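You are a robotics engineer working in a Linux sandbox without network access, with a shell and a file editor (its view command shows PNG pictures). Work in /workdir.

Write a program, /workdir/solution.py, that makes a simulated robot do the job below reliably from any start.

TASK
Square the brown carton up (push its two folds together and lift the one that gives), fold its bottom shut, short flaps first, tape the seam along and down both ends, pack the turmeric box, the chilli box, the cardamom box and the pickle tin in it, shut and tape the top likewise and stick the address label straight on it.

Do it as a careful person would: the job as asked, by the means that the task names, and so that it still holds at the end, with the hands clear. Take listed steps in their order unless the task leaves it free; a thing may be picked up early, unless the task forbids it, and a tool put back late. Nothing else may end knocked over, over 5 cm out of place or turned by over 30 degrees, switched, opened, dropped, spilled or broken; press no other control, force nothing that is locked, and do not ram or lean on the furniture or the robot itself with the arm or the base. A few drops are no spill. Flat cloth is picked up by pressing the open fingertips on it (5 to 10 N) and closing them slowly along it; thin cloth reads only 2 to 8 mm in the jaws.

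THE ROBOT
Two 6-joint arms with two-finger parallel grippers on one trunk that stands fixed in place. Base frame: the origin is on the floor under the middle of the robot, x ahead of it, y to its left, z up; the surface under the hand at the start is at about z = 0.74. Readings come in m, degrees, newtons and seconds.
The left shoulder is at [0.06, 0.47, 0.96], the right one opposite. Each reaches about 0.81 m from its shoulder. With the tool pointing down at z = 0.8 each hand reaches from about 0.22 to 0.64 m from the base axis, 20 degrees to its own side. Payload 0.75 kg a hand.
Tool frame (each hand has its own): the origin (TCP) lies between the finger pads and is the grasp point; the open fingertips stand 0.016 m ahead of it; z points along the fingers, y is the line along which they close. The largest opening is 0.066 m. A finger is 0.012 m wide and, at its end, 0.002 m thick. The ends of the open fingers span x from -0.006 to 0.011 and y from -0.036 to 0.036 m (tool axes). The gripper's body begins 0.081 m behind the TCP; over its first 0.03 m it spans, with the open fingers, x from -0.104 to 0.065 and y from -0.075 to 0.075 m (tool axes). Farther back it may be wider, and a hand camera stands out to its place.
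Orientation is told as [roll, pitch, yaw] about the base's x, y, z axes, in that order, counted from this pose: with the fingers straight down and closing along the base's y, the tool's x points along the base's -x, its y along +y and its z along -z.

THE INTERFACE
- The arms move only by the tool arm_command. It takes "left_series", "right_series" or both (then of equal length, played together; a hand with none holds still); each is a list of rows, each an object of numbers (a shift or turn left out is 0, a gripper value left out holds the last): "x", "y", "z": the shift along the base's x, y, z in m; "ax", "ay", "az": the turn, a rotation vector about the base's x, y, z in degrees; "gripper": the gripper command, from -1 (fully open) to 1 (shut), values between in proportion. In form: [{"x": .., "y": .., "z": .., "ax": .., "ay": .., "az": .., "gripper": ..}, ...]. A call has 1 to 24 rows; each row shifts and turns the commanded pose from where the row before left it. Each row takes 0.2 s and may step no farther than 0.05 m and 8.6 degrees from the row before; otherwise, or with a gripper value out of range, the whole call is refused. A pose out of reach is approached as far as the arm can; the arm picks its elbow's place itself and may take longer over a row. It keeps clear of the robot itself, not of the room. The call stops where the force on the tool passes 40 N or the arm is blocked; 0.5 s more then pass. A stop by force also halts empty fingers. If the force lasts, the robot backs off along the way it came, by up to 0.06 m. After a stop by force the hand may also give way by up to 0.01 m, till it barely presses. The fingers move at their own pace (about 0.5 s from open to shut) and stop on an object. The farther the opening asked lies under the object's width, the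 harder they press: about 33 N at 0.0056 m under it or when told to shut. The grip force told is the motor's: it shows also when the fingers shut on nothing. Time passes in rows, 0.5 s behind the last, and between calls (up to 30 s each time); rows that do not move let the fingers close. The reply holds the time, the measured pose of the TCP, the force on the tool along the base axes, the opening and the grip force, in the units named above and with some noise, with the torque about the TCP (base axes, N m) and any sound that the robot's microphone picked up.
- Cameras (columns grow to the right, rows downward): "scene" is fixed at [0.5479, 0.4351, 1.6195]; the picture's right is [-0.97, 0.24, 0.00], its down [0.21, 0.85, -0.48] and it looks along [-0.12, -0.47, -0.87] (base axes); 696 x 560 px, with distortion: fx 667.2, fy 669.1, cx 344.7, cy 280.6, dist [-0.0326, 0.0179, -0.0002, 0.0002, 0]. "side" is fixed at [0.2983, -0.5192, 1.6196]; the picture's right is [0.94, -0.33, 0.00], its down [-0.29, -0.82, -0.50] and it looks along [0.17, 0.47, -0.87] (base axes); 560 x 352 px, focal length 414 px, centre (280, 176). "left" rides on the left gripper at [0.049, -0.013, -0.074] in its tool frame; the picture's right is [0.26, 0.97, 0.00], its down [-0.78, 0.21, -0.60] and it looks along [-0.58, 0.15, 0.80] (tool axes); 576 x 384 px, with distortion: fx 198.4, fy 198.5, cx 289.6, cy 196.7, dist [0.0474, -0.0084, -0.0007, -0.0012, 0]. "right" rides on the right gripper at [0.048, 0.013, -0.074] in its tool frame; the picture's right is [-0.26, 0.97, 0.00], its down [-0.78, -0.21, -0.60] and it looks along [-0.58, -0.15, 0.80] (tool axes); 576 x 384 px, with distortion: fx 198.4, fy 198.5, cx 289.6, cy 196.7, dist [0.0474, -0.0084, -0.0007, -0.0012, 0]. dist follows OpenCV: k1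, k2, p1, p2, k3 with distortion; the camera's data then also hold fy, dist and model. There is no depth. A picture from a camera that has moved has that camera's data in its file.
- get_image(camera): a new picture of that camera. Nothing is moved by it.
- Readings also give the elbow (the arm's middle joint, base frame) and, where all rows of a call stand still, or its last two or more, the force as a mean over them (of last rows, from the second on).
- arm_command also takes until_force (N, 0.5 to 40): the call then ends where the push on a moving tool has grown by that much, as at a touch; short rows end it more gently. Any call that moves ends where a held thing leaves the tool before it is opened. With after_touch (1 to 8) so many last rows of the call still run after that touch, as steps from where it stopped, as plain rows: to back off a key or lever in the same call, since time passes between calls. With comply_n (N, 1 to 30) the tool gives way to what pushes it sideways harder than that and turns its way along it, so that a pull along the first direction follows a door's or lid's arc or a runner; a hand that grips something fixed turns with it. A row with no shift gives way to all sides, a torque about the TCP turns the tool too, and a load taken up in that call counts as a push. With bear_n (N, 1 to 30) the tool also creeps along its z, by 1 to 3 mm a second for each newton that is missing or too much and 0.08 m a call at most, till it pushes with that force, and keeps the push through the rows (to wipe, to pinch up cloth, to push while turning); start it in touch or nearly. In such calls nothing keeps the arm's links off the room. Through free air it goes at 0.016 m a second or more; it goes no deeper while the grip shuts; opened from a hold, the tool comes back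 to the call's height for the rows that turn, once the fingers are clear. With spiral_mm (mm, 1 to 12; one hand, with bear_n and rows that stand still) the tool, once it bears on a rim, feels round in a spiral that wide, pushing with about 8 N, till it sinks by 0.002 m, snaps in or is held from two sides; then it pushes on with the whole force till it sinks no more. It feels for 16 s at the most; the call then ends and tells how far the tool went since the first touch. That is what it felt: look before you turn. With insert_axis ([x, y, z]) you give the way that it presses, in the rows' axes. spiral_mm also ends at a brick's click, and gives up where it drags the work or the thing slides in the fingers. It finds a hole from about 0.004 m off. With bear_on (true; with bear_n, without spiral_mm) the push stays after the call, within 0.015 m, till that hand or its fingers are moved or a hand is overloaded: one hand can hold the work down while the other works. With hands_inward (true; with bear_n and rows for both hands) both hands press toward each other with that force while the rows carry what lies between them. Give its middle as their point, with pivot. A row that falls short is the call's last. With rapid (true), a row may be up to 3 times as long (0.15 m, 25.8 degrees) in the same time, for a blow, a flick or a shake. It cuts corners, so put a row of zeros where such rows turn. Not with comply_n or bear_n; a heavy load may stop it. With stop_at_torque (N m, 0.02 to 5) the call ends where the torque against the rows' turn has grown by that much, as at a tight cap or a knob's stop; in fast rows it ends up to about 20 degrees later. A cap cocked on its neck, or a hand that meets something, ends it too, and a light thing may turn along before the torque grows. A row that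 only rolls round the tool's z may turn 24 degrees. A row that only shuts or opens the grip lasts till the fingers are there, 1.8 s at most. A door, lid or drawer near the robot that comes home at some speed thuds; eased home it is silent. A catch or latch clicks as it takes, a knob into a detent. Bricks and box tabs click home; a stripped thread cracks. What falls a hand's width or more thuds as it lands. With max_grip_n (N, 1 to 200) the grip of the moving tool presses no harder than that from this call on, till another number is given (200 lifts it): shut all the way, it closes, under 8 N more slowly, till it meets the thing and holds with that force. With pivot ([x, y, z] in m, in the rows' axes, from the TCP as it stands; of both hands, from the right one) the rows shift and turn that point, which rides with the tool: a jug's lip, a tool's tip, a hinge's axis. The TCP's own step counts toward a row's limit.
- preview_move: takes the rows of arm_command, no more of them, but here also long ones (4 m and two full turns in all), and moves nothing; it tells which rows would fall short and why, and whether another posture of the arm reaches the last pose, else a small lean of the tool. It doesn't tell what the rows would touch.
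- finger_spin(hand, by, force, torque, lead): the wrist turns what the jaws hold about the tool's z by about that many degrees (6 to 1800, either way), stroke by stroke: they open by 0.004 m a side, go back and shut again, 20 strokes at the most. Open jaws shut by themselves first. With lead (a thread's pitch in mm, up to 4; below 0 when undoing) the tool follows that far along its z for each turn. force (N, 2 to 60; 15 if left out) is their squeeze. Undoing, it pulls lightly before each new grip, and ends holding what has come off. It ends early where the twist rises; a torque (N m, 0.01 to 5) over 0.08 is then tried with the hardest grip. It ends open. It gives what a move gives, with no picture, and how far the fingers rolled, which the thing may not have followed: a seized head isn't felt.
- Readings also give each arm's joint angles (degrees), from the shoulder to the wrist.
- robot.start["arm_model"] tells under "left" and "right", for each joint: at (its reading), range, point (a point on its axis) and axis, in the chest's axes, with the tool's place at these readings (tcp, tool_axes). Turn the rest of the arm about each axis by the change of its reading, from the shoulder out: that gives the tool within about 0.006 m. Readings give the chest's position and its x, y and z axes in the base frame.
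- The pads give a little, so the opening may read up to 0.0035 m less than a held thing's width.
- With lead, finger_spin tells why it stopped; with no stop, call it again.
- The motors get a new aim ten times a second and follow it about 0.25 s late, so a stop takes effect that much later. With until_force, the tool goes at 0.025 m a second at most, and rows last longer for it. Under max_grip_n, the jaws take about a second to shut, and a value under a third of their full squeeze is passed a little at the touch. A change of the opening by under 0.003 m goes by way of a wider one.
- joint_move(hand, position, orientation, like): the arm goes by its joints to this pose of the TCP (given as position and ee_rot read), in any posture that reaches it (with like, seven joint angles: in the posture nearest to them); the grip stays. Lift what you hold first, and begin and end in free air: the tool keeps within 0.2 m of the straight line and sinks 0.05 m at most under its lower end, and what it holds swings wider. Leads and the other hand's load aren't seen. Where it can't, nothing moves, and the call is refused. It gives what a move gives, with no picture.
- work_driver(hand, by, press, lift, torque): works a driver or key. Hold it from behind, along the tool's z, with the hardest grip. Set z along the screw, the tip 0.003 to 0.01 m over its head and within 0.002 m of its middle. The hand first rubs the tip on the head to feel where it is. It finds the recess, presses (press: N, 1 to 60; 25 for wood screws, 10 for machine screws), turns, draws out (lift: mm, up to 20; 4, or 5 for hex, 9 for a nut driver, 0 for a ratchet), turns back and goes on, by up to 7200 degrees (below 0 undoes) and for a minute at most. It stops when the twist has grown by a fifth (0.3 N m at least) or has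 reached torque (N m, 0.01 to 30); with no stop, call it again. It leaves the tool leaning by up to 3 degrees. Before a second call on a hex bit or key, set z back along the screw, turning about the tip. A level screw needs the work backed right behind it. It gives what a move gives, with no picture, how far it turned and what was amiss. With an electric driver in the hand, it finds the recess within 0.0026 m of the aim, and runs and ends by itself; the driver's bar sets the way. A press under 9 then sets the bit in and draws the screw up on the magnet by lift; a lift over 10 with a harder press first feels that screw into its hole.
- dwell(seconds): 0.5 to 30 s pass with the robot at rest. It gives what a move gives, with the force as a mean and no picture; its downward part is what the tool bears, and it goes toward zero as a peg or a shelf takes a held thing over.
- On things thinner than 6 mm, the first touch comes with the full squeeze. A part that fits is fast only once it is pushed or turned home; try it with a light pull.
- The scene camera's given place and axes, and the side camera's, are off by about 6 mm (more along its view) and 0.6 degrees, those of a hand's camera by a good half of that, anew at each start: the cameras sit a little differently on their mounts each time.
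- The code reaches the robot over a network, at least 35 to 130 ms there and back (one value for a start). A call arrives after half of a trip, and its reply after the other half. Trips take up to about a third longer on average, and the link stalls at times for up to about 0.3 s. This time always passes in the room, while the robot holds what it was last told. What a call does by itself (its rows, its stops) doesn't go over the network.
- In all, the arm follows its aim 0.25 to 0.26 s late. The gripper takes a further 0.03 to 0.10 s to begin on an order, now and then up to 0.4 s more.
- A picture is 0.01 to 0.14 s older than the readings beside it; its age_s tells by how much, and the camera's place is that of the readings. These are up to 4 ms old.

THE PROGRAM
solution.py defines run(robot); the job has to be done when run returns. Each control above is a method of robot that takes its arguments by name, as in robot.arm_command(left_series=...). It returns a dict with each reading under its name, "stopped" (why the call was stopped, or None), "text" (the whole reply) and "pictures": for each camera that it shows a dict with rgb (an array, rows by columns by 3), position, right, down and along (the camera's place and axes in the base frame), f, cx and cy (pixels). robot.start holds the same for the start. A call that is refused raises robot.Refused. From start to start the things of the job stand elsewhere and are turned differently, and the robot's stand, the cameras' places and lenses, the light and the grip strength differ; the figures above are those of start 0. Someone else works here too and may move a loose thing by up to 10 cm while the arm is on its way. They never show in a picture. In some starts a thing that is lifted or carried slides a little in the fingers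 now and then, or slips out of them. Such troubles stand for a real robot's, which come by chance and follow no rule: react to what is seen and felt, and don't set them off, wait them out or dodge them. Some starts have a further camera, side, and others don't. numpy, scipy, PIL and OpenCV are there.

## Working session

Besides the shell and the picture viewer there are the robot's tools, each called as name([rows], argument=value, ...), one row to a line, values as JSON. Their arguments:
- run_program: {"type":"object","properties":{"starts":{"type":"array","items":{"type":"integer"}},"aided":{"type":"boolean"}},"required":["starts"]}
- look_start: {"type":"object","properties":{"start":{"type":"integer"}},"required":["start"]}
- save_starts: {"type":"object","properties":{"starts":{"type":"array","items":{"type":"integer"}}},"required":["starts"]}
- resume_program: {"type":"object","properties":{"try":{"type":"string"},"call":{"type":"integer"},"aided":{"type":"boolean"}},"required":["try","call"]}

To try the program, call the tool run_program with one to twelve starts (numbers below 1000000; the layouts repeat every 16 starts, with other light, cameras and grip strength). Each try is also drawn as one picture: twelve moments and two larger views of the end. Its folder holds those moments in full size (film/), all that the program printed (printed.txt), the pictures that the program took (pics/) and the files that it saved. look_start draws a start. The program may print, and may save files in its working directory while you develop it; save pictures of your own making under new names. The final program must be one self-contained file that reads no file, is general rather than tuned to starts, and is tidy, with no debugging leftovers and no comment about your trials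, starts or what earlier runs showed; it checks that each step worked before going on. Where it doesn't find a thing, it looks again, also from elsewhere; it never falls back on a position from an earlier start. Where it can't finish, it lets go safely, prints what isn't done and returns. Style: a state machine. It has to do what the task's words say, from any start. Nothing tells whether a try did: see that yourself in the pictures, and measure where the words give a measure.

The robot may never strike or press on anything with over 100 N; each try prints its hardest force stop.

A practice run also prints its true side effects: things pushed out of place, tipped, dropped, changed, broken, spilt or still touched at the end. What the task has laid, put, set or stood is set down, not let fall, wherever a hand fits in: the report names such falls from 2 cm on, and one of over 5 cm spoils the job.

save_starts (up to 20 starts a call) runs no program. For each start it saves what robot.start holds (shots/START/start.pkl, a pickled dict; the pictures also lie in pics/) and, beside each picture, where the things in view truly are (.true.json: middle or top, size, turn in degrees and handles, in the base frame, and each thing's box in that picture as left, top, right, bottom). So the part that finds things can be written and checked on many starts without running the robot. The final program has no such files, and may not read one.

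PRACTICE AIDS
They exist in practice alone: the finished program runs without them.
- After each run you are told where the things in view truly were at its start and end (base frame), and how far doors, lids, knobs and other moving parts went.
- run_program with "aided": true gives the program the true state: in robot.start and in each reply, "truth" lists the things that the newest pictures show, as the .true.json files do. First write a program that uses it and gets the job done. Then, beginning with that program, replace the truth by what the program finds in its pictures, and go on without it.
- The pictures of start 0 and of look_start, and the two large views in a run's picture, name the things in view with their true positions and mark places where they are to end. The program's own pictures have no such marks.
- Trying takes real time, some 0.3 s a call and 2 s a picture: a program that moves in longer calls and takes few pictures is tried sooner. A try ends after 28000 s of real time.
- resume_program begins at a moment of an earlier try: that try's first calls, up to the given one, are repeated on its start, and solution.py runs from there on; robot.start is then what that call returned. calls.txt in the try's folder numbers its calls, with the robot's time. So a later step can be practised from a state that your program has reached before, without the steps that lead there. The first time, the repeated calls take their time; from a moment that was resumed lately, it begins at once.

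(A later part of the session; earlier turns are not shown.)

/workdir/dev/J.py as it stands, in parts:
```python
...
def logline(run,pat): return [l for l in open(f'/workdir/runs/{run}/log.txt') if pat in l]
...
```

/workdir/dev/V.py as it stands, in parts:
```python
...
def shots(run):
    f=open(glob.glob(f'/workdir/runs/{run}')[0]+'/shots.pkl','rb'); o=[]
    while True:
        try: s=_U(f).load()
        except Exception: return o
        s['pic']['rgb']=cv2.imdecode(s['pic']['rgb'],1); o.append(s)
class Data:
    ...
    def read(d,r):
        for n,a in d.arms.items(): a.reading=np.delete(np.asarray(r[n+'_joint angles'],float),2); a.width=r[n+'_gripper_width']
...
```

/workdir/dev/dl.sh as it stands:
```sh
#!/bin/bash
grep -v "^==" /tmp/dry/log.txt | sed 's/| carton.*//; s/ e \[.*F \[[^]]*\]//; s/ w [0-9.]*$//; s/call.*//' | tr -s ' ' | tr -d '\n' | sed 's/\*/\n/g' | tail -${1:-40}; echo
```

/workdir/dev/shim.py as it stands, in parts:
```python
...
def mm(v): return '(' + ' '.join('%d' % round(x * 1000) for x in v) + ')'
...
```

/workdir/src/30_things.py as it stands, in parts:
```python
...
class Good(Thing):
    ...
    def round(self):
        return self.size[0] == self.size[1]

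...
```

run_program(starts=[1,4,6,11,12,14], aided=true)

```text
start 1: the program ran to its end; ended at 684 s after 488 calls; force stops 2, the hardest at 40 N; side effects: pa carton back bottom is still touched; pa carton front bottom is still touched; pa gun is still touched; pa gun does not stay where it was left; picture: runs/055_start1/film.png
truly, at the start (base frame, m): brown carton middle [0.46, -0.231, 0.742], turned -92.0 degrees; turmeric box middle [0.382, 0.225, 0.757], turned -31.0 degrees; brown carton inside top [0.415, -0.229, 0.828], turned -92.0 degrees; chilli box middle [0.388, 0.072, 0.757], turned 30.0 degrees; cardamom box middle [0.539, 0.222, 0.755], turned 149.0 degrees; pickle tin middle [0.383, -0.047, 0.761], turned 126.0 degrees; address label middle [0.578, 0.038, 0.815], turned -89.0 degrees; brown carton left bottom flap middle [0.371, -0.192, 0.749], turned to 0.0 degrees (shut 90.0, open 0.0); brown carton front bottom flap middle [0.366, -0.227, 0.742], turned to 0.0 degrees (shut 90.0, open 0.0); brown carton left wall middle [0.461, -0.196, 0.749], turned to 2.0 degrees (shut 90.0, open 0.0); brown carton back bottom flap middle [0.359, -0.397, 0.752], turned to 0.0 degrees (shut 90.0, open 0.0); brown carton back wall middle [0.453, -0.401, 0.752], turned to 178.0 degrees (shut 90.0, open 0.0); brown carton left top flap middle [0.551, -0.199, 0.749], turned to 0.0 degrees (shut 90.0, open 0.0); brown carton front top flap middle [0.554, -0.235, 0.742], turned to 0.0 degrees (shut 90.0, open 0.0); brown carton right bottom flap middle [0.362, -0.432, 0.745], turned to -0.0 degrees (shut 90.0, open 0.0); brown carton right wall middle [0.452, -0.436, 0.745], turned to 2.0 degrees (shut 90.0, open 0.0)
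truly, at the end (base frame, m): brown carton middle [0.373, -0.063, 0.876], turned -88.0 degrees; turmeric box middle [0.382, 0.225, 0.757], turned -31.0 degrees; brown carton inside top [0.461, -0.06, 0.919], turned -88.0 degrees; chilli box middle [0.497, 0.134, 0.757], turned 52.0 degrees; cardamom box middle [0.539, 0.222, 0.755], turned 149.0 degrees; pickle tin middle [0.352, 0.122, 0.761], turned 125.0 degrees; address label middle [0.599, 0.039, 0.822], turned -88.0 degrees; brown carton front bottom flap middle [0.414, -0.062, 0.944], turned to 65.6 degrees (shut 90.0, open 0.0); brown carton back bottom flap middle [0.51, -0.054, 0.944], turned to 61.9 degrees (shut 90.0, open 0.0); brown carton right bottom flap middle [0.462, -0.136, 0.921], turned to 89.8 degrees (shut 90.0, open 0.0); brown carton left bottom flap middle [0.46, 0.021, 0.922], turned to 89.0 degrees (shut 90.0, open 0.0); red tape gun middle [0.459, -0.254, 1.012], turned 39.0 degrees; brown carton back wall middle [0.547, -0.052, 0.873], turned to 88.4 degrees (shut 90.0, open 0.0); brown carton right wall middle [0.464, -0.18, 0.875], turned to 91.6 degrees (shut 90.0, open 0.0); brown carton left wall middle [0.456, 0.064, 0.875], turned to 91.6 degrees (shut 90.0, open 0.0); brown carton front top flap middle [0.37, -0.063, 0.783], turned to -1.8 degrees (shut 90.0, open 0.0)
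truly, parts that move: brown carton left bottom flap turns from 90 (shut) to 0 (open) degrees: 0 at the start, 0 to 94.3 on the way, 89 at the end; brown carton front bottom flap turns from 90 (shut) to 0 (open) degrees: 0 at the start, 0 to 90.3 on the way, 65.6 at the end; brown carton left wall turns from 90 (shut) to 0 (open) degrees: 2 at the start, 2 to 135 on the way, 91.6 at the end; brown carton back bottom flap turns from 90 (shut) to 0 (open) degrees: 0 at the start, -0.1 to 90.3 on the way, 61.9 at the end; brown carton back wall turns from 90 (shut) to 0 (open) degrees: 178 at the start, 45 to 178 on the way, 88.4 at the end; brown carton left top flap turns from 90 (shut) to 0 (open) degrees: 0 at the start, -1.4 to 0 on the way, -1.3 at the end; brown carton front top flap turns from 90 (shut) to 0 (open) degrees: 0 at the start, -3.9 to 1.4 on the way, -1.8 at the end; brown carton right bottom flap turns from 90 (shut) to 0 (open) degrees: -0 at the start, -0 to 172 on the way, 89.8 at the end
Trouble in tape: a move was stopped.
Trouble in tape: a move was stopped.
halted

start 4: the program ran to its end; ended at 549 s after 372 calls; force stops 0; side effects: none; picture: runs/055_start4/film.png
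truly, at the start (base frame, m): turmeric box middle [0.446, 0.02, 0.757], turned -6.0 degrees; brown carton inside top [0.47, -0.183, 0.828], turned -94.0 degrees; chilli box middle [0.438, 0.157, 0.757], turned 25.0 degrees; cardamom box middle [0.547, 0.028, 0.755], turned -98.0 degrees; pickle tin middle [0.507, 0.291, 0.761], turned -64.0 degrees; address label middle [0.657, 0.147, 0.815], turned -63.0 degrees; brown carton front bottom flap middle [0.421, -0.18, 0.742], turned to 0.0 degrees (shut 90.0, open 0.0); brown carton left bottom flap middle [0.427, -0.145, 0.749], turned to 0.0 degrees (shut 90.0, open 0.0); brown carton back bottom flap middle [0.41, -0.35, 0.752], turned to 0.0 degrees (shut 90.0, open 0.0); brown carton right bottom flap middle [0.412, -0.385, 0.745], turned to -0.0 degrees (shut 90.0, open 0.0); brown carton left wall middle [0.516, -0.151, 0.749], turned to 2.0 degrees (shut 90.0, open 0.0); brown carton back wall middle [0.503, -0.356, 0.752], turned to 178.0 degrees (shut 90.0, open 0.0); brown carton right wall middle [0.501, -0.391, 0.745], turned to 2.0 degrees (shut 90.0, open 0.0); brown carton front top flap middle [0.608, -0.192, 0.742], turned to 0.0 degrees (shut 90.0, open 0.0); brown carton left top flap middle [0.606, -0.157, 0.749], turned to 0.0 degrees (shut 90.0, open 0.0); brown carton back top flap middle [0.597, -0.361, 0.752], turned to 0.0 degrees (shut 90.0, open 0.0)
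truly, at the end (base frame, m): brown carton middle [0.34, -0.005, 0.872], turned -90.0 degrees; turmeric box middle [0.535, 0.198, 0.757], turned 54.0 degrees; brown carton inside top [0.426, -0.005, 0.919], turned -90.0 degrees; chilli box middle [0.415, 0.176, 0.757], turned 26.0 degrees; cardamom box middle [0.402, 0.275, 0.755], turned -97.0 degrees; pickle tin middle [0.507, 0.291, 0.761], turned -64.0 degrees; address label middle [0.657, 0.147, 0.815], turned -63.0 degrees; red tape gun middle [0.659, -0.572, 0.769], turned 27.0 degrees
truly, parts that move: brown carton front bottom flap turns from 90 (shut) to 0 (open) degrees: 0 at the start, -0.4 to 89.9 on the way, 52.6 at the end; brown carton left bottom flap turns from 90 (shut) to 0 (open) degrees: 0 at the start, 0 to 94.7 on the way, 88.8 at the end; brown carton back bottom flap turns from 90 (shut) to 0 (open) degrees: 0 at the start, -0.9 to 90.3 on the way, 53.5 at the end; brown carton right bottom flap turns from 90 (shut) to 0 (open) degrees: -0 at the start, -0 to 172 on the way, 90.9 at the end; brown carton left wall turns from 90 (shut) to 0 (open) degrees: 2 at the start, 2 to 135 on the way, 88 at the end; brown carton back wall turns from 90 (shut) to 0 (open) degrees: 178 at the start, 45 to 178 on the way, 92 at the end; brown carton right wall turns from 90 (shut) to 0 (open) degrees: 2 at the start, 2 to 135 on the way, 88 at the end; brown carton front top flap turns from 90 (shut) to 0 (open) degrees: 0 at the start, -0.6 to 1 on the way, 0.2 at the end
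halted

start 6: the program ran to its end; ended at 482 s after 328 calls; force stops 0; side effects: none; picture: runs/055_start6/film.png
truly, at the start (base frame, m): brown carton middle [0.46, -0.081, 0.742], turned -83.0 degrees; turmeric box middle [0.381, 0.138, 0.757], turned 131.0 degrees; brown carton inside top [0.415, -0.086, 0.828], turned -83.0 degrees; chilli box middle [0.406, 0.3, 0.757], turned 102.0 degrees; cardamom box middle [0.531, 0.131, 0.755], turned 35.0 degrees; pickle tin middle [0.507, 0.305, 0.761], turned -106.0 degrees; address label middle [0.602, 0.286, 0.815], turned -79.0 degrees; brown carton left bottom flap middle [0.366, -0.057, 0.749], turned to 0.0 degrees (shut 90.0, open 0.0); brown carton front bottom flap middle [0.367, -0.093, 0.742], turned to 0.0 degrees (shut 90.0, open 0.0); brown carton left wall middle [0.455, -0.046, 0.749], turned to 2.0 degrees (shut 90.0, open 0.0); brown carton left top flap middle [0.544, -0.034, 0.749], turned to 0.0 degrees (shut 90.0, open 0.0); brown carton back bottom flap middle [0.389, -0.261, 0.752], turned to 0.0 degrees (shut 90.0, open 0.0); brown carton front top flap middle [0.553, -0.068, 0.742], turned to 0.0 degrees (shut 90.0, open 0.0); brown carton back wall middle [0.482, -0.249, 0.752], turned to 178.0 degrees (shut 90.0, open 0.0); brown carton right bottom flap middle [0.397, -0.296, 0.745], turned to -0.0 degrees (shut 90.0, open 0.0); label feeder middle [0.628, 0.291, 0.777], turned -79.0 degrees
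truly, at the end (base frame, m): brown carton middle [0.315, -0.029, 0.876], turned -95.0 degrees; turmeric box middle [0.449, 0.191, 0.757], turned 144.0 degrees; brown carton inside top [0.401, -0.037, 0.921], turned -95.0 degrees; chilli box middle [0.406, 0.3, 0.757], turned 102.0 degrees; cardamom box middle [0.538, 0.153, 0.755], turned 25.0 degrees; pickle tin middle [0.507, 0.305, 0.761], turned -106.0 degrees; address label middle [0.602, 0.286, 0.815], turned -79.0 degrees; red tape gun middle [0.52, -0.466, 0.769], turned 8.0 degrees; brown carton right wall middle [0.39, -0.16, 0.876], turned to 88.2 degrees (shut 90.0, open 0.0); brown carton right top flap middle [0.39, -0.16, 0.787], turned to 1.0 degrees (shut 90.0, open 0.0); brown carton right bottom flap middle [0.395, -0.118, 0.92], turned to 94.2 degrees (shut 90.0, open 0.0); brown carton back wall middle [0.487, -0.05, 0.876], turned to 91.8 degrees (shut 90.0, open 0.0)
truly, parts that move: brown carton left bottom flap turns from 90 (shut) to 0 (open) degrees: 0 at the start, 0 to 94.1 on the way, 88.8 at the end; brown carton front bottom flap turns from 90 (shut) to 0 (open) degrees: 0 at the start, -0.3 to 90.3 on the way, 52.8 at the end; brown carton left wall turns from 90 (shut) to 0 (open) degrees: 2 at the start, 2 to 135 on the way, 88.2 at the end; brown carton left top flap turns from 90 (shut) to 0 (open) degrees: 0 at the start, 0 to 0 on the way, 0 at the end; brown carton back bottom flap turns from 90 (shut) to 0 (open) degrees: 0 at the start, -0.8 to 90.3 on the way, 53.4 at the end; brown carton front top flap turns from 90 (shut) to 0 (open) degrees: 0 at the start, 0 to 1.2 on the way, 1.2 at the end; brown carton back wall turns from 90 (shut) to 0 (open) degrees: 178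 at the start, 45 to 178 on the way, 91.8 at the end; brown carton right bottom flap turns from 90 (shut) to 0 (open) degrees: -0 at the start, -0 to 172 on the way, 94.2 at the end
halted

start 11: the program ran to its end; ended at 509 s after 339 calls; force stops 1, the hardest at 40 N; side effects: none; picture: runs/055_start11/film.png
truly, at the start (base frame, m): brown carton middle [0.446, -0.085, 0.742], turned -90.0 degrees; turmeric box middle [0.285, 0.101, 0.757], turned -86.0 degrees; brown carton inside top [0.401, -0.085, 0.828], turned -90.0 degrees; chilli box middle [0.465, 0.156, 0.757], turned -125.0 degrees; cardamom box middle [0.471, 0.298, 0.755], turned 8.0 degrees; pickle tin middle [0.367, 0.317, 0.761], turned -64.0 degrees; address label middle [0.566, 0.165, 0.815], turned -90.0 degrees; brown carton left bottom flap middle [0.356, -0.05, 0.749], turned to 0.0 degrees (shut 90.0, open 0.0); brown carton front bottom flap middle [0.352, -0.085, 0.742], turned to 0.0 degrees (shut 90.0, open 0.0); brown carton left wall middle [0.446, -0.05, 0.749], turned to 2.0 degrees (shut 90.0, open 0.0); brown carton back bottom flap middle [0.352, -0.255, 0.752], turned to 0.0 degrees (shut 90.0, open 0.0); brown carton left top flap middle [0.536, -0.05, 0.749], turned to 0.0 degrees (shut 90.0, open 0.0); brown carton front top flap middle [0.54, -0.085, 0.742], turned to 0.0 degrees (shut 90.0, open 0.0); brown carton back wall middle [0.446, -0.255, 0.752], turned to 178.0 degrees (shut 90.0, open 0.0); brown carton right bottom flap middle [0.356, -0.29, 0.745], turned to -0.0 degrees (shut 90.0, open 0.0); brown carton right wall middle [0.446, -0.29, 0.745], turned to 2.0 degrees (shut 90.0, open 0.0)
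truly, at the end (base frame, m): brown carton middle [0.258, -0.028, 0.876], turned -59.0 degrees; turmeric box middle [0.248, 0.161, 0.757], turned -72.0 degrees; brown carton inside top [0.333, 0.017, 0.921], turned -59.0 degrees; chilli box middle [0.467, 0.157, 0.757], turned -124.0 degrees; cardamom box middle [0.471, 0.298, 0.755], turned 8.0 degrees; pickle tin middle [0.367, 0.317, 0.761], turned -64.0 degrees; address label middle [0.566, 0.165, 0.815], turned -90.0 degrees; brown carton left bottom flap middle [0.293, 0.081, 0.923], turned to 90.0 degrees (shut 90.0, open 0.0); brown carton left wall middle [0.272, 0.119, 0.876], turned to 87.7 degrees (shut 90.0, open 0.0)
truly, parts that move: brown carton left bottom flap turns from 90 (shut) to 0 (open) degrees: 0 at the start, 0 to 94.5 on the way, 90 at the end; brown carton front bottom flap turns from 90 (shut) to 0 (open) degrees: 0 at the start, -0.5 to 90.3 on the way, 90.3 at the end; brown carton left wall turns from 90 (shut) to 0 (open) degrees: 2 at the start, 2 to 135 on the way, 87.7 at the end; brown carton back bottom flap turns from 90 (shut) to 0 (open) degrees: 0 at the start, 0 to 90.3 on the way, 90.3 at the end; brown carton left top flap turns from 90 (shut) to 0 (open) degrees: 0 at the start, 0 to 1.5 on the way, 1.5 at the end; brown carton front top flap turns from 90 (shut) to 0 (open) degrees: 0 at the start, -0.6 to 1.1 on the way, -0.1 at the end; brown carton back wall turns from 90 (shut) to 0 (open) degrees: 178 at the start, 45 to 178 on the way, 92.3 at the end; brown carton right bottom flap turns from 90 (shut) to 0 (open) degrees: -0 at the start, -0 to 172 on the way, 90.9 at the end
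Trouble in tape: a move was stopped.
halted

start 12: the program ran to its end; ended at 560 s after 375 calls; force stops 0; side effects: none; picture: runs/055_start12/film.png
truly, at the start (base frame, m): brown carton middle [0.446, -0.235, 0.742], turned -90.0 degrees; turmeric box middle [0.336, -0.058, 0.757], turned -23.0 degrees; brown carton inside top [0.401, -0.235, 0.828], turned -90.0 degrees; chilli box middle [0.376, 0.054, 0.757], turned -87.0 degrees; cardamom box middle [0.472, -0.069, 0.755], turned 82.0 degrees; pickle tin middle [0.397, 0.166, 0.761], turned 62.0 degrees; address label middle [0.566, 0.015, 0.815], turned -90.0 degrees; brown carton back wall middle [0.446, -0.405, 0.752], turned to 178.0 degrees (shut 90.0, open 0.0); brown carton back top flap middle [0.54, -0.405, 0.752], turned to 0.0 degrees (shut 90.0, open 0.0); brown carton right wall middle [0.446, -0.44, 0.745], turned to 2.0 degrees (shut 90.0, open 0.0); brown carton back bottom flap middle [0.352, -0.405, 0.752], turned to 0.0 degrees (shut 90.0, open 0.0); brown carton right top flap middle [0.536, -0.44, 0.745], turned to -0.0 degrees (shut 90.0, open 0.0); brown carton right bottom flap middle [0.356, -0.44, 0.745], turned to -0.0 degrees (shut 90.0, open 0.0); brown carton left wall middle [0.446, -0.2, 0.749], turned to 2.0 degrees (shut 90.0, open 0.0); brown carton front top flap middle [0.54, -0.235, 0.742], turned to 0.0 degrees (shut 90.0, open 0.0); brown carton front bottom flap middle [0.352, -0.235, 0.742], turned to 0.0 degrees (shut 90.0, open 0.0)
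truly, at the end (base frame, m): brown carton middle [0.357, -0.252, 0.876], turned -56.0 degrees; turmeric box middle [0.471, 0.115, 0.757], turned 55.0 degrees; brown carton inside top [0.428, -0.203, 0.921], turned -56.0 degrees; chilli box middle [0.293, 0.095, 0.757], turned -112.0 degrees; cardamom box middle [0.54, 0.219, 0.755], turned 151.0 degrees; pickle tin middle [0.397, 0.166, 0.761], turned 62.0 degrees; address label middle [0.566, 0.015, 0.815], turned -90.0 degrees; red tape gun middle [0.479, -0.65, 0.769], turned 10.0 degrees; brown carton right top flap middle [0.499, -0.307, 0.787], turned to -0.0 degrees (shut 90.0, open 0.0); brown carton right wall middle [0.499, -0.306, 0.876], turned to 87.8 degrees (shut 90.0, open 0.0); brown carton right bottom flap middle [0.476, -0.27, 0.922], turned to 91.4 degrees (shut 90.0, open 0.0); brown carton front top flap middle [0.357, -0.252, 0.783], turned to 0.2 degrees (shut 90.0, open 0.0)
truly, parts that move: brown carton back wall turns from 90 (shut) to 0 (open) degrees: 178 at the start, 45 to 178 on the way, 92.2 at the end; brown carton back top flap turns from 90 (shut) to 0 (open) degrees: 0 at the start, 0 to 1.4 on the way, 1.4 at the end; brown carton right wall turns from 90 (shut) to 0 (open) degrees: 2 at the start, 2 to 135 on the way, 87.8 at the end; brown carton back bottom flap turns from 90 (shut) to 0 (open) degrees: 0 at the start, 0 to 90.3 on the way, 90.3 at the end; brown carton right top flap turns from 90 (shut) to 0 (open) degrees: -0 at the start, -0 to -0 on the way, -0 at the end; brown carton right bottom flap turns from 90 (shut) to 0 (open) degrees: -0 at the start, -0 to 172 on the way, 91.4 at the end; brown carton left wall turns from 90 (shut) to 0 (open) degrees: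 2 at the start, 2 to 135 on the way, 87.8 at the end; brown carton front top flap turns from 90 (shut) to 0 (open) degrees: 0 at the start, 0 to 1.1 on the way, 0.2 at the end
halted

start 14: the program ran to its end; ended at 626 s after 408 calls; force stops 0; side effects: none; picture: runs/055_start14/film.png
truly, at the start (base frame, m): brown carton middle [0.449, -0.202, 0.742], turned -75.0 degrees; turmeric box middle [0.373, 0.025, 0.757], turned 98.0 degrees; brown carton inside top [0.406, -0.213, 0.828], turned -75.0 degrees; chilli box middle [0.344, 0.161, 0.757], turned -138.0 degrees; cardamom box middle [0.48, 0.088, 0.755], turned -82.0 degrees; pickle tin middle [0.521, 0.216, 0.761], turned -166.0 degrees; address label middle [0.621, 0.057, 0.815], turned -119.0 degrees; brown carton left bottom flap middle [0.353, -0.191, 0.749], turned to 0.0 degrees (shut 90.0, open 0.0); brown carton left wall middle [0.44, -0.168, 0.749], turned to 2.0 degrees (shut 90.0, open 0.0); brown carton front bottom flap middle [0.359, -0.226, 0.742], turned to 0.0 degrees (shut 90.0, open 0.0); brown carton left top flap middle [0.527, -0.144, 0.749], turned to 0.0 degrees (shut 90.0, open 0.0); brown carton front top flap middle [0.54, -0.177, 0.742], turned to 0.0 degrees (shut 90.0, open 0.0); brown carton back bottom flap middle [0.403, -0.39, 0.752], turned to 0.0 degrees (shut 90.0, open 0.0); brown carton back wall middle [0.494, -0.366, 0.752], turned to 178.0 degrees (shut 90.0, open 0.0); brown carton right bottom flap middle [0.416, -0.423, 0.745], turned to -0.0 degrees (shut 90.0, open 0.0); brown carton right wall middle [0.503, -0.4, 0.745], turned to 2.0 degrees (shut 90.0, open 0.0)
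truly, at the end (base frame, m): brown carton middle [0.304, 0.016, 0.876], turned -98.0 degrees; turmeric box middle [0.398, 0.264, 0.757], turned 148.0 degrees; brown carton inside top [0.39, 0.003, 0.921], turned -98.0 degrees; chilli box middle [0.338, 0.174, 0.757], turned -149.0 degrees; cardamom box middle [0.511, 0.12, 0.755], turned -67.0 degrees; pickle tin middle [0.521, 0.216, 0.761], turned -166.0 degrees; address label middle [0.621, 0.057, 0.815], turned -119.0 degrees; red tape gun middle [0.494, -0.621, 0.769], turned 25.0 degrees; carton leaflet middle [0.765, -0.382, 0.873], turned -84.0 degrees
truly, parts that move: brown carton left bottom flap turns from 90 (shut) to 0 (open) degrees: 0 at the start, 0 to 94.6 on the way, 87.8 at the end; brown carton left wall turns from 90 (shut) to 0 (open) degrees: 2 at the start, 2 to 135 on the way, 89.5 at the end; brown carton front bottom flap turns from 90 (shut) to 0 (open) degrees: 0 at the start, 0 to 90.3 on the way, 52.2 at the end; brown carton left top flap turns from 90 (shut) to 0 (open) degrees: 0 at the start, 0 to 0 on the way, 0 at the end; brown carton front top flap turns from 90 (shut) to 0 (open) degrees: 0 at the start, -0.9 to 1.4 on the way, 1 at the end; brown carton back bottom flap turns from 90 (shut) to 0 (open) degrees: 0 at the start, -0.5 to 90.3 on the way, 53.4 at the end; brown carton back wall turns from 90 (shut) to 0 (open) degrees: 178 at the start, 45 to 178 on the way, 90.5 at the end; brown carton right bottom flap turns from 90 (shut) to 0 (open) degrees: -0 at the start, -0 to 172 on the way, 92.9 at the end
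Trouble in stand: the carton is not in sight.
halted
```

```bash
cd /workdir; for s in 12 6; do echo "--- $s"; grep "fold_long_flaps" runs/055_start$s/log.txt | tail -4 | cut -c1-100 | sed -n '1p;4p'; grep "  X " runs/055_start$s/log.txt | grep -v "(-0.15,\|(0.16," | sed 's/wn carton.*//' | cut -c5-140 | head -46; done
```

```text
--- 12
   m 227 fold_long_flaps:1574 | l (365 -123 949) e(-7 -1 6) F[3 -2 13] w65.8 q5=36
   m 230 fold_long_flaps:1577 | l (363 -122 930) e(-8 1 3) F[4 -8 23] w65.0 q5=34
(-0.165, -0.045, -45) at (-163 1 -45) F [6 -5 -1] T -0.19 w 21.6  
(-0.136, -0.05, -45, 2) at (-133 2 -44) F [-8 5 -10] T -0.27 w 21.6  
(-0.136, -0.012, -45, 2, 1) at (-132 2 -5) F [-2 -2 -11] T -0.50 w 21.6  
(-0.136, -0.05, -45, 3) at (-131 2 -43) F [-10 6 -11] T -0.51 w 21.6 rip 
(-0.136, -0.012, -45, 3, 1) at (-130 4 -4) F [-3 -1 -11] T -0.62 w 22.0  
(-0.136, -0.05, -45, 4) at (-130 1 -42) F [-10 7 -10] T -0.71 w 22.1  
(-0.136, -0.012, -45, 4, 1) at (-127 3 -3) F [-4 0 -12] T -0.72 w 21.9 rip 
(-0.136, -0.05, -45, 5) at (-126 2 -41) F [-10 6 -10] T -0.64 w 22.2 snap 
(-0.136, -0.012, -45, 5, 1) at (-123 3 -2) F [-4 -1 -11] T -0.78 w 22.5 rip 
(-0.136, -0.05, -45, 6) at (-122 2 -40) F [-11 5 -10] T -0.81 w 22.9 snap 
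(-0.136, -0.012, -45, 6, 1) at (-118 3 -2) F [-4 -1 -11] T -0.76 w 23.3 rip 
(-0.136, -0.05, -45, 7) at (-119 3 -39) F [-11 6 -10] T -0.87 w 23.2 snap 
(-0.136, -0.012, -45, 7, 1) at (-114 3 -1) F [-5 -1 -12] T -0.92 w 23.6 rip 
(-0.136, -0.05, -45, 9) at (-110 3 -35) F [-11 5 -9] T -1.00 w 24.3 snap 
(-0.136, -0.012, -45, 9, 1) at (-105 3 2) F [-5 -1 -12] T -1.09 w 25.2 rip 
(-0.165, -0.045, -8) at (-165 3 -42) F [-5 8 -8] T 0.09 w 21.6  
(-0.136, -0.05, -8, 2) at (-133 3 -45) F [-8 7 -8] T -0.36 w 21.6  
(-0.136, -0.012, -8, 2, 1) at (-131 3 -7) F [-2 0 -12] T -0.58 w 21.6  
(-0.136, -0.05, -8, 3) at (-131 2 -45) F [-8 8 -8] T -0.60 w 21.6  
(-0.136, -0.012, -8, 3, 1) at (-129 3 -6) F [-4 1 -12] T -0.69 w 21.7  
(-0.136, -0.05, -8, 4) at (-126 4 -43) F [-8 8 -9] T -0.69 w 22.1  
(-0.136, -0.012, -8, 4, 1) at (-125 3 -6) F [-4 1 -12] T -0.72 w 22.5  
(-0.136, -0.05, -8, 5) at (-121 4 -44) F [-8 7 -8] T -0.81 w 22.5  
(-0.136, -0.012, -8, 5, 1) at (-118 3 -5) F [-4 0 -12] T -0.75 w 22.7  
(-0.136, -0.05, -8, 6) at (-115 2 -41) F [-7 7 -7] T -0.84 w 23.1  
(-0.136, -0.012, -8, 6, 1) at (-113 3 -5) F [-5 1 -11] T -0.72 w 23.2  
(-0.136, -0.05, -8, 7) at (-109 3 -40) F [-7 8 -9] T -0.87 w 23.5  
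(-0.136, -0.012, -8, 7, 1) at (-107 4 -3) F [-4 0 -12] T -0.84 w 23.6  
(-0.136, -0.05, -8, 9) at (-98 2 -40) F [-7 8 -7] T -1.03 w 24.6  
(-0.136, -0.012, -8, 9, 1) at (-94 4 -2) F [-5 0 -12] T -0.87 w 25.1 rip 
(-0.136, -0.04, -45, 7) at (-121 5 -29) F [-11 5 -10] T -1.03 w 24.4  
(-0.136, -0.008, -45, 7, 1) at (-118 4 3) F [-6 -1 -12] T -1.15 w 24.7  
(-0.134, 0.014, -45, 5, 1) at (-118 3 24) F [-1 0 -12] T -0.63 w 24.9 rip 
(-0.125, 0.03, -45, 2) at (-120 4 36) F [-6 6 -7] T -0.24 w 24.5  
(-0.12, 0.035, -8) at (-124 5 41) F [-5 8 -4] T -0.00 w 20.9  
(-0.104, 0.03, -8) at (-117 6 43) F [-6 6 0] T -0.26 w 20.7 rip 
(-0.102, 0.018, -8) at (-117 13 42) F [-6 1 12] T -0.08 w 20.7  
(-0.098, 0.018, -8, 1, -7) at (-119 14 41) F [-9 4 17] T 0.02 w 20.6  
(-0.01, 0.018, -8, 1, -7) at (-14 5 32) F [-3 -2 9] T 0.69 w 21.2 rip 
(0.09, 0.018, 0, 1, -7) at (98 -3 13) F [0 0 -1] T 0.72 w 23.2 snap 
(0.124, 0.018, 5, 2, -7) at (124 -3 10) F [-7 -5 0] T -0.15 w 21.7  
(0.14, 0.02, 12, 2) at (148 -2 17) F [-6 -5 -5] T 0.29 w 20.6  
(0.17, 0.02, 25) at (162 3 18) F [-9 -5 -5] T 0.30 w 20.6  
(0.17, 0.004, 66) at (163 3 7) F [-9 -5 -2] T 0.56 w 20.6  
(0.152, -0.006, 66) at (154 1 0) F [13 6 -8] T 0.63 w 20.6  
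(0.136, -0.008, 66, -3, -1) at (135 3 -2) F [16 6 -7] T 0.95 w 22.7 rip 
--- 6
   m 183 fold_long_flaps:1574 | l (366 -117 950) e(-6 3 4) F[3 1 12] w65.8 q5=35
   m 186 fold_long_flaps:1577 | l (362 -117 931) e(-8 4 2) F[3 -6 25] w64.4 q5=32
(-0.165, -0.045, -8) at (-165 0 -44) F [-1 0 2] T 0.07 w 21.5  
(-0.136, -0.05, -8, 2) at (-134 1 -45) F [-8 7 -7] T -0.56 w 21.9  
(-0.136, -0.012, -8, 2, 1) at (-131 1 -7) F [-4 0 -11] T -0.48 w 22.0  
(-0.136, -0.05, -8, 3) at (-129 0 -44) F [-8 6 -8] T -0.64 w 22.1  
(-0.136, -0.012, -8, 3, 1) at (-128 1 -8) F [-4 0 -12] T -0.72 w 22.1  
(-0.136, -0.05, -8, 4) at (-123 1 -44) F [-9 6 -7] T -0.61 w 22.6  
(-0.136, -0.012, -8, 4, 1) at (-121 2 -6) F [-5 0 -12] T -0.73 w 22.8  
(-0.136, -0.05, -8, 5) at (-117 0 -42) F [-8 7 -7] T -0.68 w 23.3  
(-0.136, -0.012, -8, 5, 1) at (-114 2 -5) F [-5 -1 -11] T -0.72 w 23.4 rip 
(-0.136, -0.05, -8, 6) at (-111 1 -43) F [-8 7 -8] T -0.93 w 23.6  
(-0.136, -0.012, -8, 6, 1) at (-109 3 -5) F [-5 1 -12] T -0.76 w 23.6  
(-0.136, -0.05, -8, 7) at (-106 2 -43) F [-9 7 -8] T -0.99 w 24.3  
(-0.136, -0.012, -8, 7, 1) at (-100 1 -3) F [-4 1 -11] T -0.81 w 24.2  
(-0.136, -0.05, -8, 9) at (-93 2 -39) F [-9 7 -8] T -1.13 w 25.0  
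(-0.136, -0.012, -8, 9, 1) at (-91 2 -1) F [-5 1 -13] T -0.88 w 25.4  
(-0.165, -0.045, -45) at (-159 -2 -45) F [7 -4 -1] T -0.24 w 21.7  
(-0.136, -0.05, -45, 2) at (-137 0 -46) F [-10 5 -9] T -0.60 w 22.8  
(-0.136, -0.012, -45, 2, 1) at (-133 2 -8) F [-4 -1 -12] T -0.80 w 23.3  
(-0.136, -0.05, -45, 3) at (-131 2 -44) F [-11 4 -9] T -0.78 w 23.6  
(-0.136, -0.012, -45, 3, 1) at (-129 2 -5) F [-3 0 -11] T -0.90 w 23.6  
(-0.136, -0.05, -45, 4) at (-126 1 -41) F [-11 5 -10] T -0.79 w 24.2  
(-0.136, -0.012, -45, 4, 1) at (-124 1 -4) F [-4 0 -12] T -0.93 w 24.5  
(-0.136, -0.05, -45, 5) at (-122 2 -42) F [-10 5 -9] T -0.79 w 24.5  
(-0.136, -0.012, -45, 5, 1) at (-120 2 -4) F [-5 -1 -12] T -1.05 w 25.4  
(-0.136, -0.05, -45, 6) at (-119 1 -41) F [-11 5 -10] T -0.88 w 25.4  
(-0.136, -0.012, -45, 6, 1) at (-116 2 -2) F [-5 0 -11] T -1.09 w 25.3  
(-0.136, -0.05, -45, 7) at (-116 1 -39) F [-11 4 -9] T -1.17 w 25.8  
(-0.136, -0.012, -45, 7, 1) at (-111 1 -1) F [-5 -1 -11] T -1.24 w 26.3  
(-0.136, -0.04, -45, 7) at (-115 1 -30) F [-11 5 -9] T -0.93 w 26.0  
(-0.136, -0.008, -45, 7, 1) at (-112 2 2) F [-5 0 -11] T -1.09 w 26.4  
(-0.134, 0.014, -45, 5, 1) at (-111 1 23) F [-2 1 -11] T -0.78 w 26.5  
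(-0.125, 0.03, -45, 2) at (-113 1 34) F [-4 4 -9] T -0.13 w 26.2  
(-0.12, 0.035, -8) at (-119 1 37) F [-5 8 -4] T -0.05 w 22.9  
(-0.104, 0.03, -8) at (-117 -1 31) F [-10 8 -5] T -0.64 w 22.9  
(-0.102, 0.018, -8) at (-114 -1 16) F [-5 -1 1] T -0.65 w 22.9  
(-0.098, 0.018, -8, 1, -7) at (-111 -9 0) F [-3 1 -2] T -0.79 w 23.3  
(-0.01, 0.018, -8, 1, -7) at (-46 -6 3) F [-13 2 -1] T -1.48 w 29.6 rip 
(0.09, 0.018, 0, 1, -7) at (73 -6 -4) F [-11 -11 -5] T -0.65 w 26.9  
(0.124, 0.018, 5, 2, -7) at (126 -10 1) F [-9 -7 -3] T -0.33 w 24.4  
(0.14, 0.02, 12, 2) at (142 -2 14) F [-9 -9 -4] T -0.50 w 24.6  
(0.17, 0.02, 25) at (170 -2 17) F [-8 -6 -6] T 0.35 w 21.7 snap 
(0.17, 0.004, 66) at (169 1 5) F [-9 -6 -2] T 0.58 w 22.1  
(0.152, -0.006, 66) at (153 0 -3) F [12 5 -7] T 0.44 w 22.1  
(0.136, -0.008, 66, -3, -1) at (124 1 -4) F [12 5 -8] T 0.56 w 22.3  
(0.136, -0.04, 66, -3, -2) at (125 2 -37) F [2 -2 1] T 0.24 w 22.4  
(0.136, -0.008, 66, -5, -1) at (114 3 -4) F [11 5 -8] T 0.47 w 22.0  
```

```bash
cd /workdir && for s in 1 4 6 11 12 14; do echo "--- $s"; grep -A1 "fold_long_flaps:1577" runs/055_start$s/log.txt | sed 's/sup.*true//' | cut -c1-170; done; cat > /tmp/k.py <<'E'
exec(open('/workdir/dev/J.py').read())
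for s in (12,6,14):
  print('--',s)
  run='055_start%d'%s; c0=int(logline(run,'== tape')[0].split()[3])
  for sh in shots(run):
    if sh['call']>c0+15 and sh['camera']=='right':
        print(sh['call'],' '.join('%s=%s'%(''.join(w[0] for w in t['name'].split()[2:]) or 'C',(round(t['now']) if 'now' in t else '', mm(t['centre']) if t['name'] in ('brown carton','brown carton right wall') else '')) for t in sh['truth'] if 'carton' in t['name'] and ('bottom' in t['name'] or 'right wall' in t['name'])).replace("'",''))
E
python3 /tmp/k.py
```

```text
--- 1
   m 191 fold_long_flaps:1577 | l (377 -124 934) e(-8 -1 5) F[4 -11 23] w64.7 q5=34
  see 195 carton moved 2.4 Carton (425 -193) yaw 29.5 corner 90.9 flaps [89 91 88 88]  (346 -238 877) y-61.0 t90 bbf=90 fbf=90 lbf=90 lw=89 rbf=90
--
   m 386 fold_long_flaps:1577 | l (362 -115 934) e(-12 -2 5) F[2 -8 24] w65.6 q5=32
  see 390 carton moved 5.8 Carton (418 -181) yaw 29.1 corner 91.7 flaps [89 91 89 90]  (340 -226 876) y-61.0 t90 bbf=90 btf=4 fbf=90 ftf=-2 lbf=90 lw=90 rbf=90
--- 4
   m 223 fold_long_flaps:1577 | l (381 -126 932) e(-10 3 3) F[3 -8 24] w64.8 q5=38
  see 227 carton moved 5.9 Carton (428 -195) yaw 29.9 corner 89.7 flaps [90 91 90 90]  (351 -237 877) y-60.0 t89 bbf=90 fbf=89 lbf=90 lw=88 rbf=91
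--- 6
   m 186 fold_long_flaps:1577 | l (362 -117 931) e(-8 4 2) F[3 -6 25] w64.4 q5=32
  see 190 carton moved 4.5 Carton (406 -190) yaw 29.6 corner 88.6 flaps [88 91 90 88]  (328 -234 877) y-61.0 t90 bbf=90 fbf=90 lbf=90 lw=87 rbf=94
--- 11
   m 167 fold_long_flaps:1577 | l (380 -120 934) e(-4 1 4) F[3 -5 21] w64.4 q5=34
  see 171 carton moved 3.8 Carton (420 -189) yaw 28.3 corner 88.4 flaps [89 91 90 89]  (345 -230 878) y-62.0 t90 bbf=90 fbf=90 lbf=90 lw=87 rbf=91
--- 12
   m 230 fold_long_flaps:1577 | l (363 -122 930) e(-8 1 3) F[4 -8 23] w65.0 q5=34
  see 234 carton moved 2.7 Carton (406 -194) yaw 28.5 corner 88.8 flaps [88 91 89 90]  (334 -232 876) y-61.0 t90 bbf=90 fbf=90 lbf=90 lw=87 rbf=91
--- 14
   m 262 fold_long_flaps:1577 | l (368 -120 934) e(-9 0 4) F[5 -14 23] w64.7 q5=35
  see 266 carton moved 0.4 Carton (414 -190) yaw 27.3 corner 90.3 flaps [88 91 89 89]  (332 -227 877) y-63.0 t90 bbf=90 fbf=90 lbf=90 lw=89 rbf=92
-- 12
250 lbf=(90, ) fbf=(90, ) bbf=(90, ) rbf=(92, )
256 lbf=(90, ) fbf=(90, ) bbf=(90, ) rbf=(92, )
260 lbf=(90, ) fbf=(90, ) bbf=(90, )
271 lbf=(90, ) fbf=(90, ) bbf=(90, )
288 lbf=(90, ) fbf=(90, ) bbf=(90, )
292 lbf=(90, ) fbf=(90, ) bbf=(90, )
303 lbf=(90, ) fbf=(90, ) bbf=(90, )
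320 lbf=(90, ) fbf=(90, ) bbf=(90, )
341 lbf=(90, ) bbf=(90, ) fbf=(90, ) rw=(88, (472 -295 876))
345 lbf=(90, ) bbf=(90, ) fbf=(90, ) rw=(88, (472 -295 876))
350 lbf=(90, ) bbf=(90, ) fbf=(90, ) rw=(88, (473 -296 876))
355 lbf=(90, ) bbf=(90, ) fbf=(90, ) rw=(88, (486 -302 876))
360 lbf=(90, ) bbf=(90, ) fbf=(90, ) rw=(88, (498 -307 876))
-- 6
206 lbf=(90, ) fbf=(90, ) bbf=(90, ) rbf=(95, )
212 lbf=(90, ) fbf=(90, ) bbf=(90, )
219 lbf=(90, ) fbf=(90, ) bbf=(90, ) rbf=(95, )
230 lbf=(90, ) fbf=(90, ) bbf=(90, ) rbf=(95, )
247 lbf=(90, ) fbf=(90, ) bbf=(90, ) rbf=(95, )
251 lbf=(90, ) fbf=(90, ) bbf=(90, ) rbf=(95, )
262 lbf=(90, ) fbf=(90, ) bbf=(90, ) rbf=(95, )
294 bbf=(90, ) rbf=(94, ) lbf=(90, ) fbf=(67, ) rw=(88, (359 -168 875))
298 bbf=(90, ) rbf=(94, ) fbf=(67, ) lbf=(90, ) rw=(88, (367 -173 876))
303 bbf=(90, ) rbf=(94, ) fbf=(67, ) lbf=(90, ) rw=(88, (374 -177 876))
308 bbf=(90, ) rbf=(94, ) fbf=(66, ) lbf=(90, ) rw=(88, (383 -181 876))
313 bbf=(90, ) rbf=(94, ) fbf=(66, ) lbf=(90, ) rw=(88, (389 -184 876))
-- 14
288 lbf=(90, ) fbf=(90, ) bbf=(90, ) rbf=(93, ) rw=(89, (466 -296 878))
295 lbf=(90, ) fbf=(90, ) bbf=(90, ) rw=(89, (466 -296 878))
306 lbf=(90, ) fbf=(90, ) bbf=(90, ) rw=(89, (467 -295 878))
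323 lbf=(90, ) fbf=(90, ) bbf=(90, ) rw=(89, (467 -294 876))
325 lbf=(90, ) fbf=(90, ) bbf=(90, ) rw=(89, (467 -294 876))
336 lbf=(90, ) fbf=(90, ) bbf=(90, ) rw=(89, (467 -294 876))
353 lbf=(90, ) fbf=(90, ) bbf=(90, ) rw=(89, (467 -294 876))
374 bbf=(90, ) rw=(88, (360 -126 874)) fbf=(53, ) lbf=(90, )
378 bbf=(90, ) fbf=(53, ) rw=(88, (360 -126 874)) lbf=(90, )
383 bbf=(90, ) fbf=(53, ) rw=(88, (361 -127 874)) lbf=(90, )
388 bbf=(90, ) fbf=(53, ) lbf=(90, ) rw=(88, (361 -127 874))
393 bbf=(90, ) fbf=(53, ) lbf=(90, ) rw=(88, (378 -136 874))
```

```bash
cd /workdir && for s in 1 4 11 14; do echo "--- $s"; grep "  X " runs/055_start$s/log.txt | head -75 | grep -- "-0.012, .*, 1) at\|rip\|snap" | grep -- "(-0.1[35]" | sed 's/wn carton.*//; s/F \[[^]]*\]//; s/(-0.136, -0.012,//' | cut -c5-90 | paste - - | head -9; grep "  X \|!!" runs/055_start$s/log.txt | grep -m1 -A6 "(-0.134, 0.014" | cut -c5-130; done; echo;  grep "  X " runs/055_start12/log.txt | grep "(0.136" | cut -c5-120
```

```text
--- 1
 -8, 2, 1) at (-134 3 -11)  T -0.61 w 21.0  	 -8, 3, 1) at (-127 5 -11)  T -0.69 w 20.9  
 -8, 4, 1) at (-121 5 -10)  T -0.77 w 21.5 rip 	(-0.15, -0.05, -8) at (-148 2 -54)  T 0.08 w 20.7 snap 
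 -8, 5, 1) at (-113 6 -8)  T -0.83 w 22.4 rip 	(-0.15, -0.05, -8) at (-148 2 -53)  T 0.06 w 20.7 snap 
 -8, 6, 1) at (-109 6 -8)  T -0.74 w 22.7  	 -8, 7, 1) at (-101 7 -8)  T -0.85 w 23.6  
 -8, 9, 1) at (-92 8 -4)  T -1.10 w 24.0  	 -45, 2, 1) at (-136 6 -11)  T -0.88 w 20.4  
 -45, 3, 1) at (-131 6 -9)  T -0.90 w 21.2  	 -45, 4, 1) at (-127 7 -8)  T -0.98 w 22.0  
 -45, 5, 1) at (-120 6 -7)  T -1.03 w 23.4  	 -45, 6, 1) at (-117 7 -6)  T -1.12 w 24.0  
 -45, 7, 1) at (-111 6 -4)  T -1.21 w 25.7  	 -45, 9, 1) at (-105 7 -2)  T -1.64 w 27.1  
 -8, 2, 1) at (-132 1 -9)  T -0.51 w 21.8  	 -8, 3, 1) at (-125 1 -8)  T -0.53 w 22.1  
(-0.134, 0.014, -45, 5, 1) at (-112 7 22) F [-3 0 -11] T -0.73 w 25.9  
(-0.125, 0.03, -45, 2) at (-117 7 31) F [-6 6 -8] T -0.28 w 24.6  
(-0.12, 0.035, -8) at (-126 5 32) F [-6 8 -5] T -0.26 w 19.6  
(-0.104, 0.03, -8) at (-122 4 28) F [-10 8 -4] T -0.74 w 19.6  
(-0.102, 0.018, -8) at (-120 3 12) F [-5 0 1] T -0.75 w 20.2  
(-0.098, 0.018, -8, 1, -7) at (-115 -3 -2) F [-6 -1 0] T -0.78 w 20.5  
(-0.01, 0.018, -8, 1, -7) at (-51 -2 -1) F [-9 7 -5] T -1.71 w 28.1  
--- 4
 -45, 2, 1) at (-134 3 -5)  T -0.54 w 22.3  	 -45, 3, 1) at (-127 2 -5)  T -0.60 w 22.8  
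 -45, 4, 1) at (-124 4 -3)  T -0.59 w 23.0  	 -45, 5, 1) at (-118 2 0)  T -0.64 w 24.1  
 -45, 6, 1) at (-114 3 0)  T -0.66 w 24.8  	 -45, 7, 1) at (-111 4 2)  T -0.85 w 25.9  
 -45, 9, 1) at (-102 4 3)  T -0.96 w 27.7  	 -8, 2, 1) at (-132 1 -8)  T -0.54 w 21.7  
 -8, 3, 1) at (-126 3 -8)  T -0.41 w 22.4  	 -8, 4, 1) at (-120 3 -6)  T -0.47 w 23.0  
 -8, 5, 1) at (-114 4 -6)  T -0.56 w 23.4  	 -8, 6, 1) at (-105 5 -3)  T -0.53 w 24.2  
 -8, 7, 1) at (-99 5 -2)  T -0.53 w 24.6  	 -8, 9, 1) at (-87 6 0)  T -0.68 w 26.0  
(-0.134, 0.014, -45, 5, 1) at (-112 3 25) F [-2 -1 -11] T -0.44 w 28.1  
(-0.125, 0.03, -45, 2) at (-117 3 33) F [-5 5 -8] T -0.24 w 27.3  
(-0.12, 0.035, -8) at (-125 2 36) F [-7 8 -3] T -0.12 w 22.4  
(-0.104, 0.03, -8) at (-120 1 32) F [-9 8 -4] T -0.52 w 22.7  
(-0.102, 0.018, -8) at (-118 0 17) F [-3 0 1] T -0.52 w 22.9  
(-0.098, 0.018, -8, 1, -7) at (-114 -7 1) F [-5 0 0] T -0.51 w 23.2  
(-0.01, 0.018, -8, 1, -7) at (-49 -6 4) F [-11 9 -4] T -1.26 w 28.7  
--- 11
 -8, 2, 1) at (-134 4 -5)  T -0.52 w 21.7  	 -8, 3, 1) at (-131 4 -5)  T -0.67 w 21.7  
 -8, 4, 1) at (-126 5 -4)  T -0.61 w 22.2  	 -8, 5, 1) at (-118 4 -3)  T -0.63 w 22.8  
 -8, 6, 1) at (-112 5 -4)  T -0.78 w 23.2  	 -8, 7, 1) at (-106 5 -2)  T -0.76 w 23.9  
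 -8, 9, 1) at (-93 7 0)  T -0.91 w 25.5  	 -45, 2, 1) at (-135 5 -3)  T -0.85 w 22.7  
 -45, 3, 1) at (-130 5 -4)  T -0.79 w 23.7  	 -45, 4, 1) at (-127 6 -2)  T -0.92 w 23.5  
 -45, 5, 1) at (-122 5 -1)  T -0.90 w 24.4  	 -45, 6, 1) at (-118 6 0)  T -0.91 w 24.9  
 -45, 7, 1) at (-114 6 2)  T -1.15 w 25.5  	 -45, 9, 1) at (-112 7 1)  T -1.47 w 25.5  
(-0.134, 0.014, -45, 5, 1) at (-115 6 26) F [-3 1 -12] T -0.73 w 25.4  
(-0.125, 0.03, -45, 2) at (-119 5 36) F [-6 5 -9] T -0.30 w 24.7  
(-0.12, 0.035, -8) at (-123 3 40) F [-6 7 -5] T -0.05 w 21.6  
(-0.104, 0.03, -8) at (-123 5 40) F [-8 7 -2] T -0.57 w 21.6  
(-0.102, 0.018, -8) at (-120 3 20) F [-4 -1 1] T -0.67 w 21.7 rip 
(-0.098, 0.018, -8, 1, -7) at (-117 -5 4) F [-6 -1 0] T -0.65 w 22.2  
(-0.01, 0.018, -8, 1, -7) at (-49 -3 4) F [-11 4 -5] T -1.49 w 29.1 rip 
--- 14
 -45, 2, 1) at (-131 2 -2)  T -0.64 w 22.5  	 -45, 3, 1) at (-128 3 0)  T -0.67 w 22.9  
 -45, 4, 1) at (-125 2 0)  T -0.64 w 23.2  	 -45, 5, 1) at (-120 2 3)  T -0.77 w 23.5  
 -45, 6, 1) at (-116 2 2)  T -0.74 w 24.5  	 -45, 7, 1) at (-112 2 3)  T -0.83 w 25.3  
 -45, 9, 1) at (-104 1 5)  T -0.91 w 26.9  	 -8, 2, 1) at (-134 0 -5)  T -0.50 w 21.9  
 -8, 3, 1) at (-129 0 -4)  T -0.59 w 22.3  	 -8, 4, 1) at (-123 1 -4)  T -0.75 w 22.6  
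 -8, 5, 1) at (-117 1 -2)  T -0.67 w 22.4  	 -8, 6, 1) at (-112 1 -1)  T -0.71 w 22.6  
 -8, 7, 1) at (-105 1 0)  T -0.71 w 23.3  	 -8, 9, 1) at (-95 1 1)  T -0.93 w 23.9  
(-0.134, 0.014, -45, 5, 1) at (-113 0 27) F [-1 0 -11] T -0.69 w 26.2  
(-0.125, 0.03, -45, 2) at (-120 1 39) F [-3 2 -10] T -0.37 w 24.7  
(-0.12, 0.035, -8) at (-128 2 43) F [-6 8 -4] T -0.22 w 19.8  
(-0.104, 0.03, -8) at (-122 0 37) F [-8 8 -4] T -0.66 w 20.3  
(-0.102, 0.018, -8) at (-118 -1 20) F [-3 0 1] T -0.63 w 20.5  
(-0.098, 0.018, -8, 1, -7) at (-117 -9 4) F [-7 1 0] T -0.65 w 20.6  
(-0.01, 0.018, -8, 1, -7) at (-49 -7 5) F [-11 -9 -2] T -1.48 w 28.5 rip 

(0.136, -0.008, 66, -3, -1) at (135 3 -2) F [16 6 -7] T 0.95 w 22.7 rip 
(0.136, -0.04, 66, -3, -2) at (132 1 -38) F [7 1 1] T 0.97 w 23.5  wn carton:(3 -80 -44)  tape gun:(228 -5 41)
(0.136, -0.008, 66, -5, -1) at (126 4 0) F [15 6 -8] T 1.07 w 24.7  
(0.136, -0.04, 66, -5, -2) at (123 3 -34) F [7 -1 0] T 1.04 w 24.8  wn carton:(2 -80 -44)  tape gun:(221 0 37)
(0.136, -0.008, 66, -7, -1) at (112 6 1) F [14 5 -9] T 1.06 w 25.0  
(0.136, -0.04, 66, -7, -2) at (111 5 -32) F [7 1 -1] T 1.02 w 25.0  wn carton:(-14 -77 -44)  tape gun:(212 5 36)
(0.136, -0.008, 66, -9, -1) at (101 8 5) F [13 4 -8] T 1.10 w 25.5  
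(0.136, -0.04, 66, -9, -2) at (100 8 -30) F [7 1 0] T 1.05 w 25.6  wn carton:(-28 -73 -44)  tape gun:(201 10 35)
```

```bash
cd /workdir && cat > /tmp/k.py <<'E'
exec(open('/workdir/dev/J.py').read())
o=[]
for run,cs in (('055_start12',(250,260,292,303,341,345)),):
  for sh in shots(run):
    if sh['call'] in cs and sh['camera']=='right': o.append(sh['pic']['rgb'])
cv2.imwrite('/workdir/v/a.png',np.vstack([np.hstack(o[:3]),np.hstack(o[3:])])[...,::-1])
E
python3 /tmp/k.py
```

```text
(no output)
```

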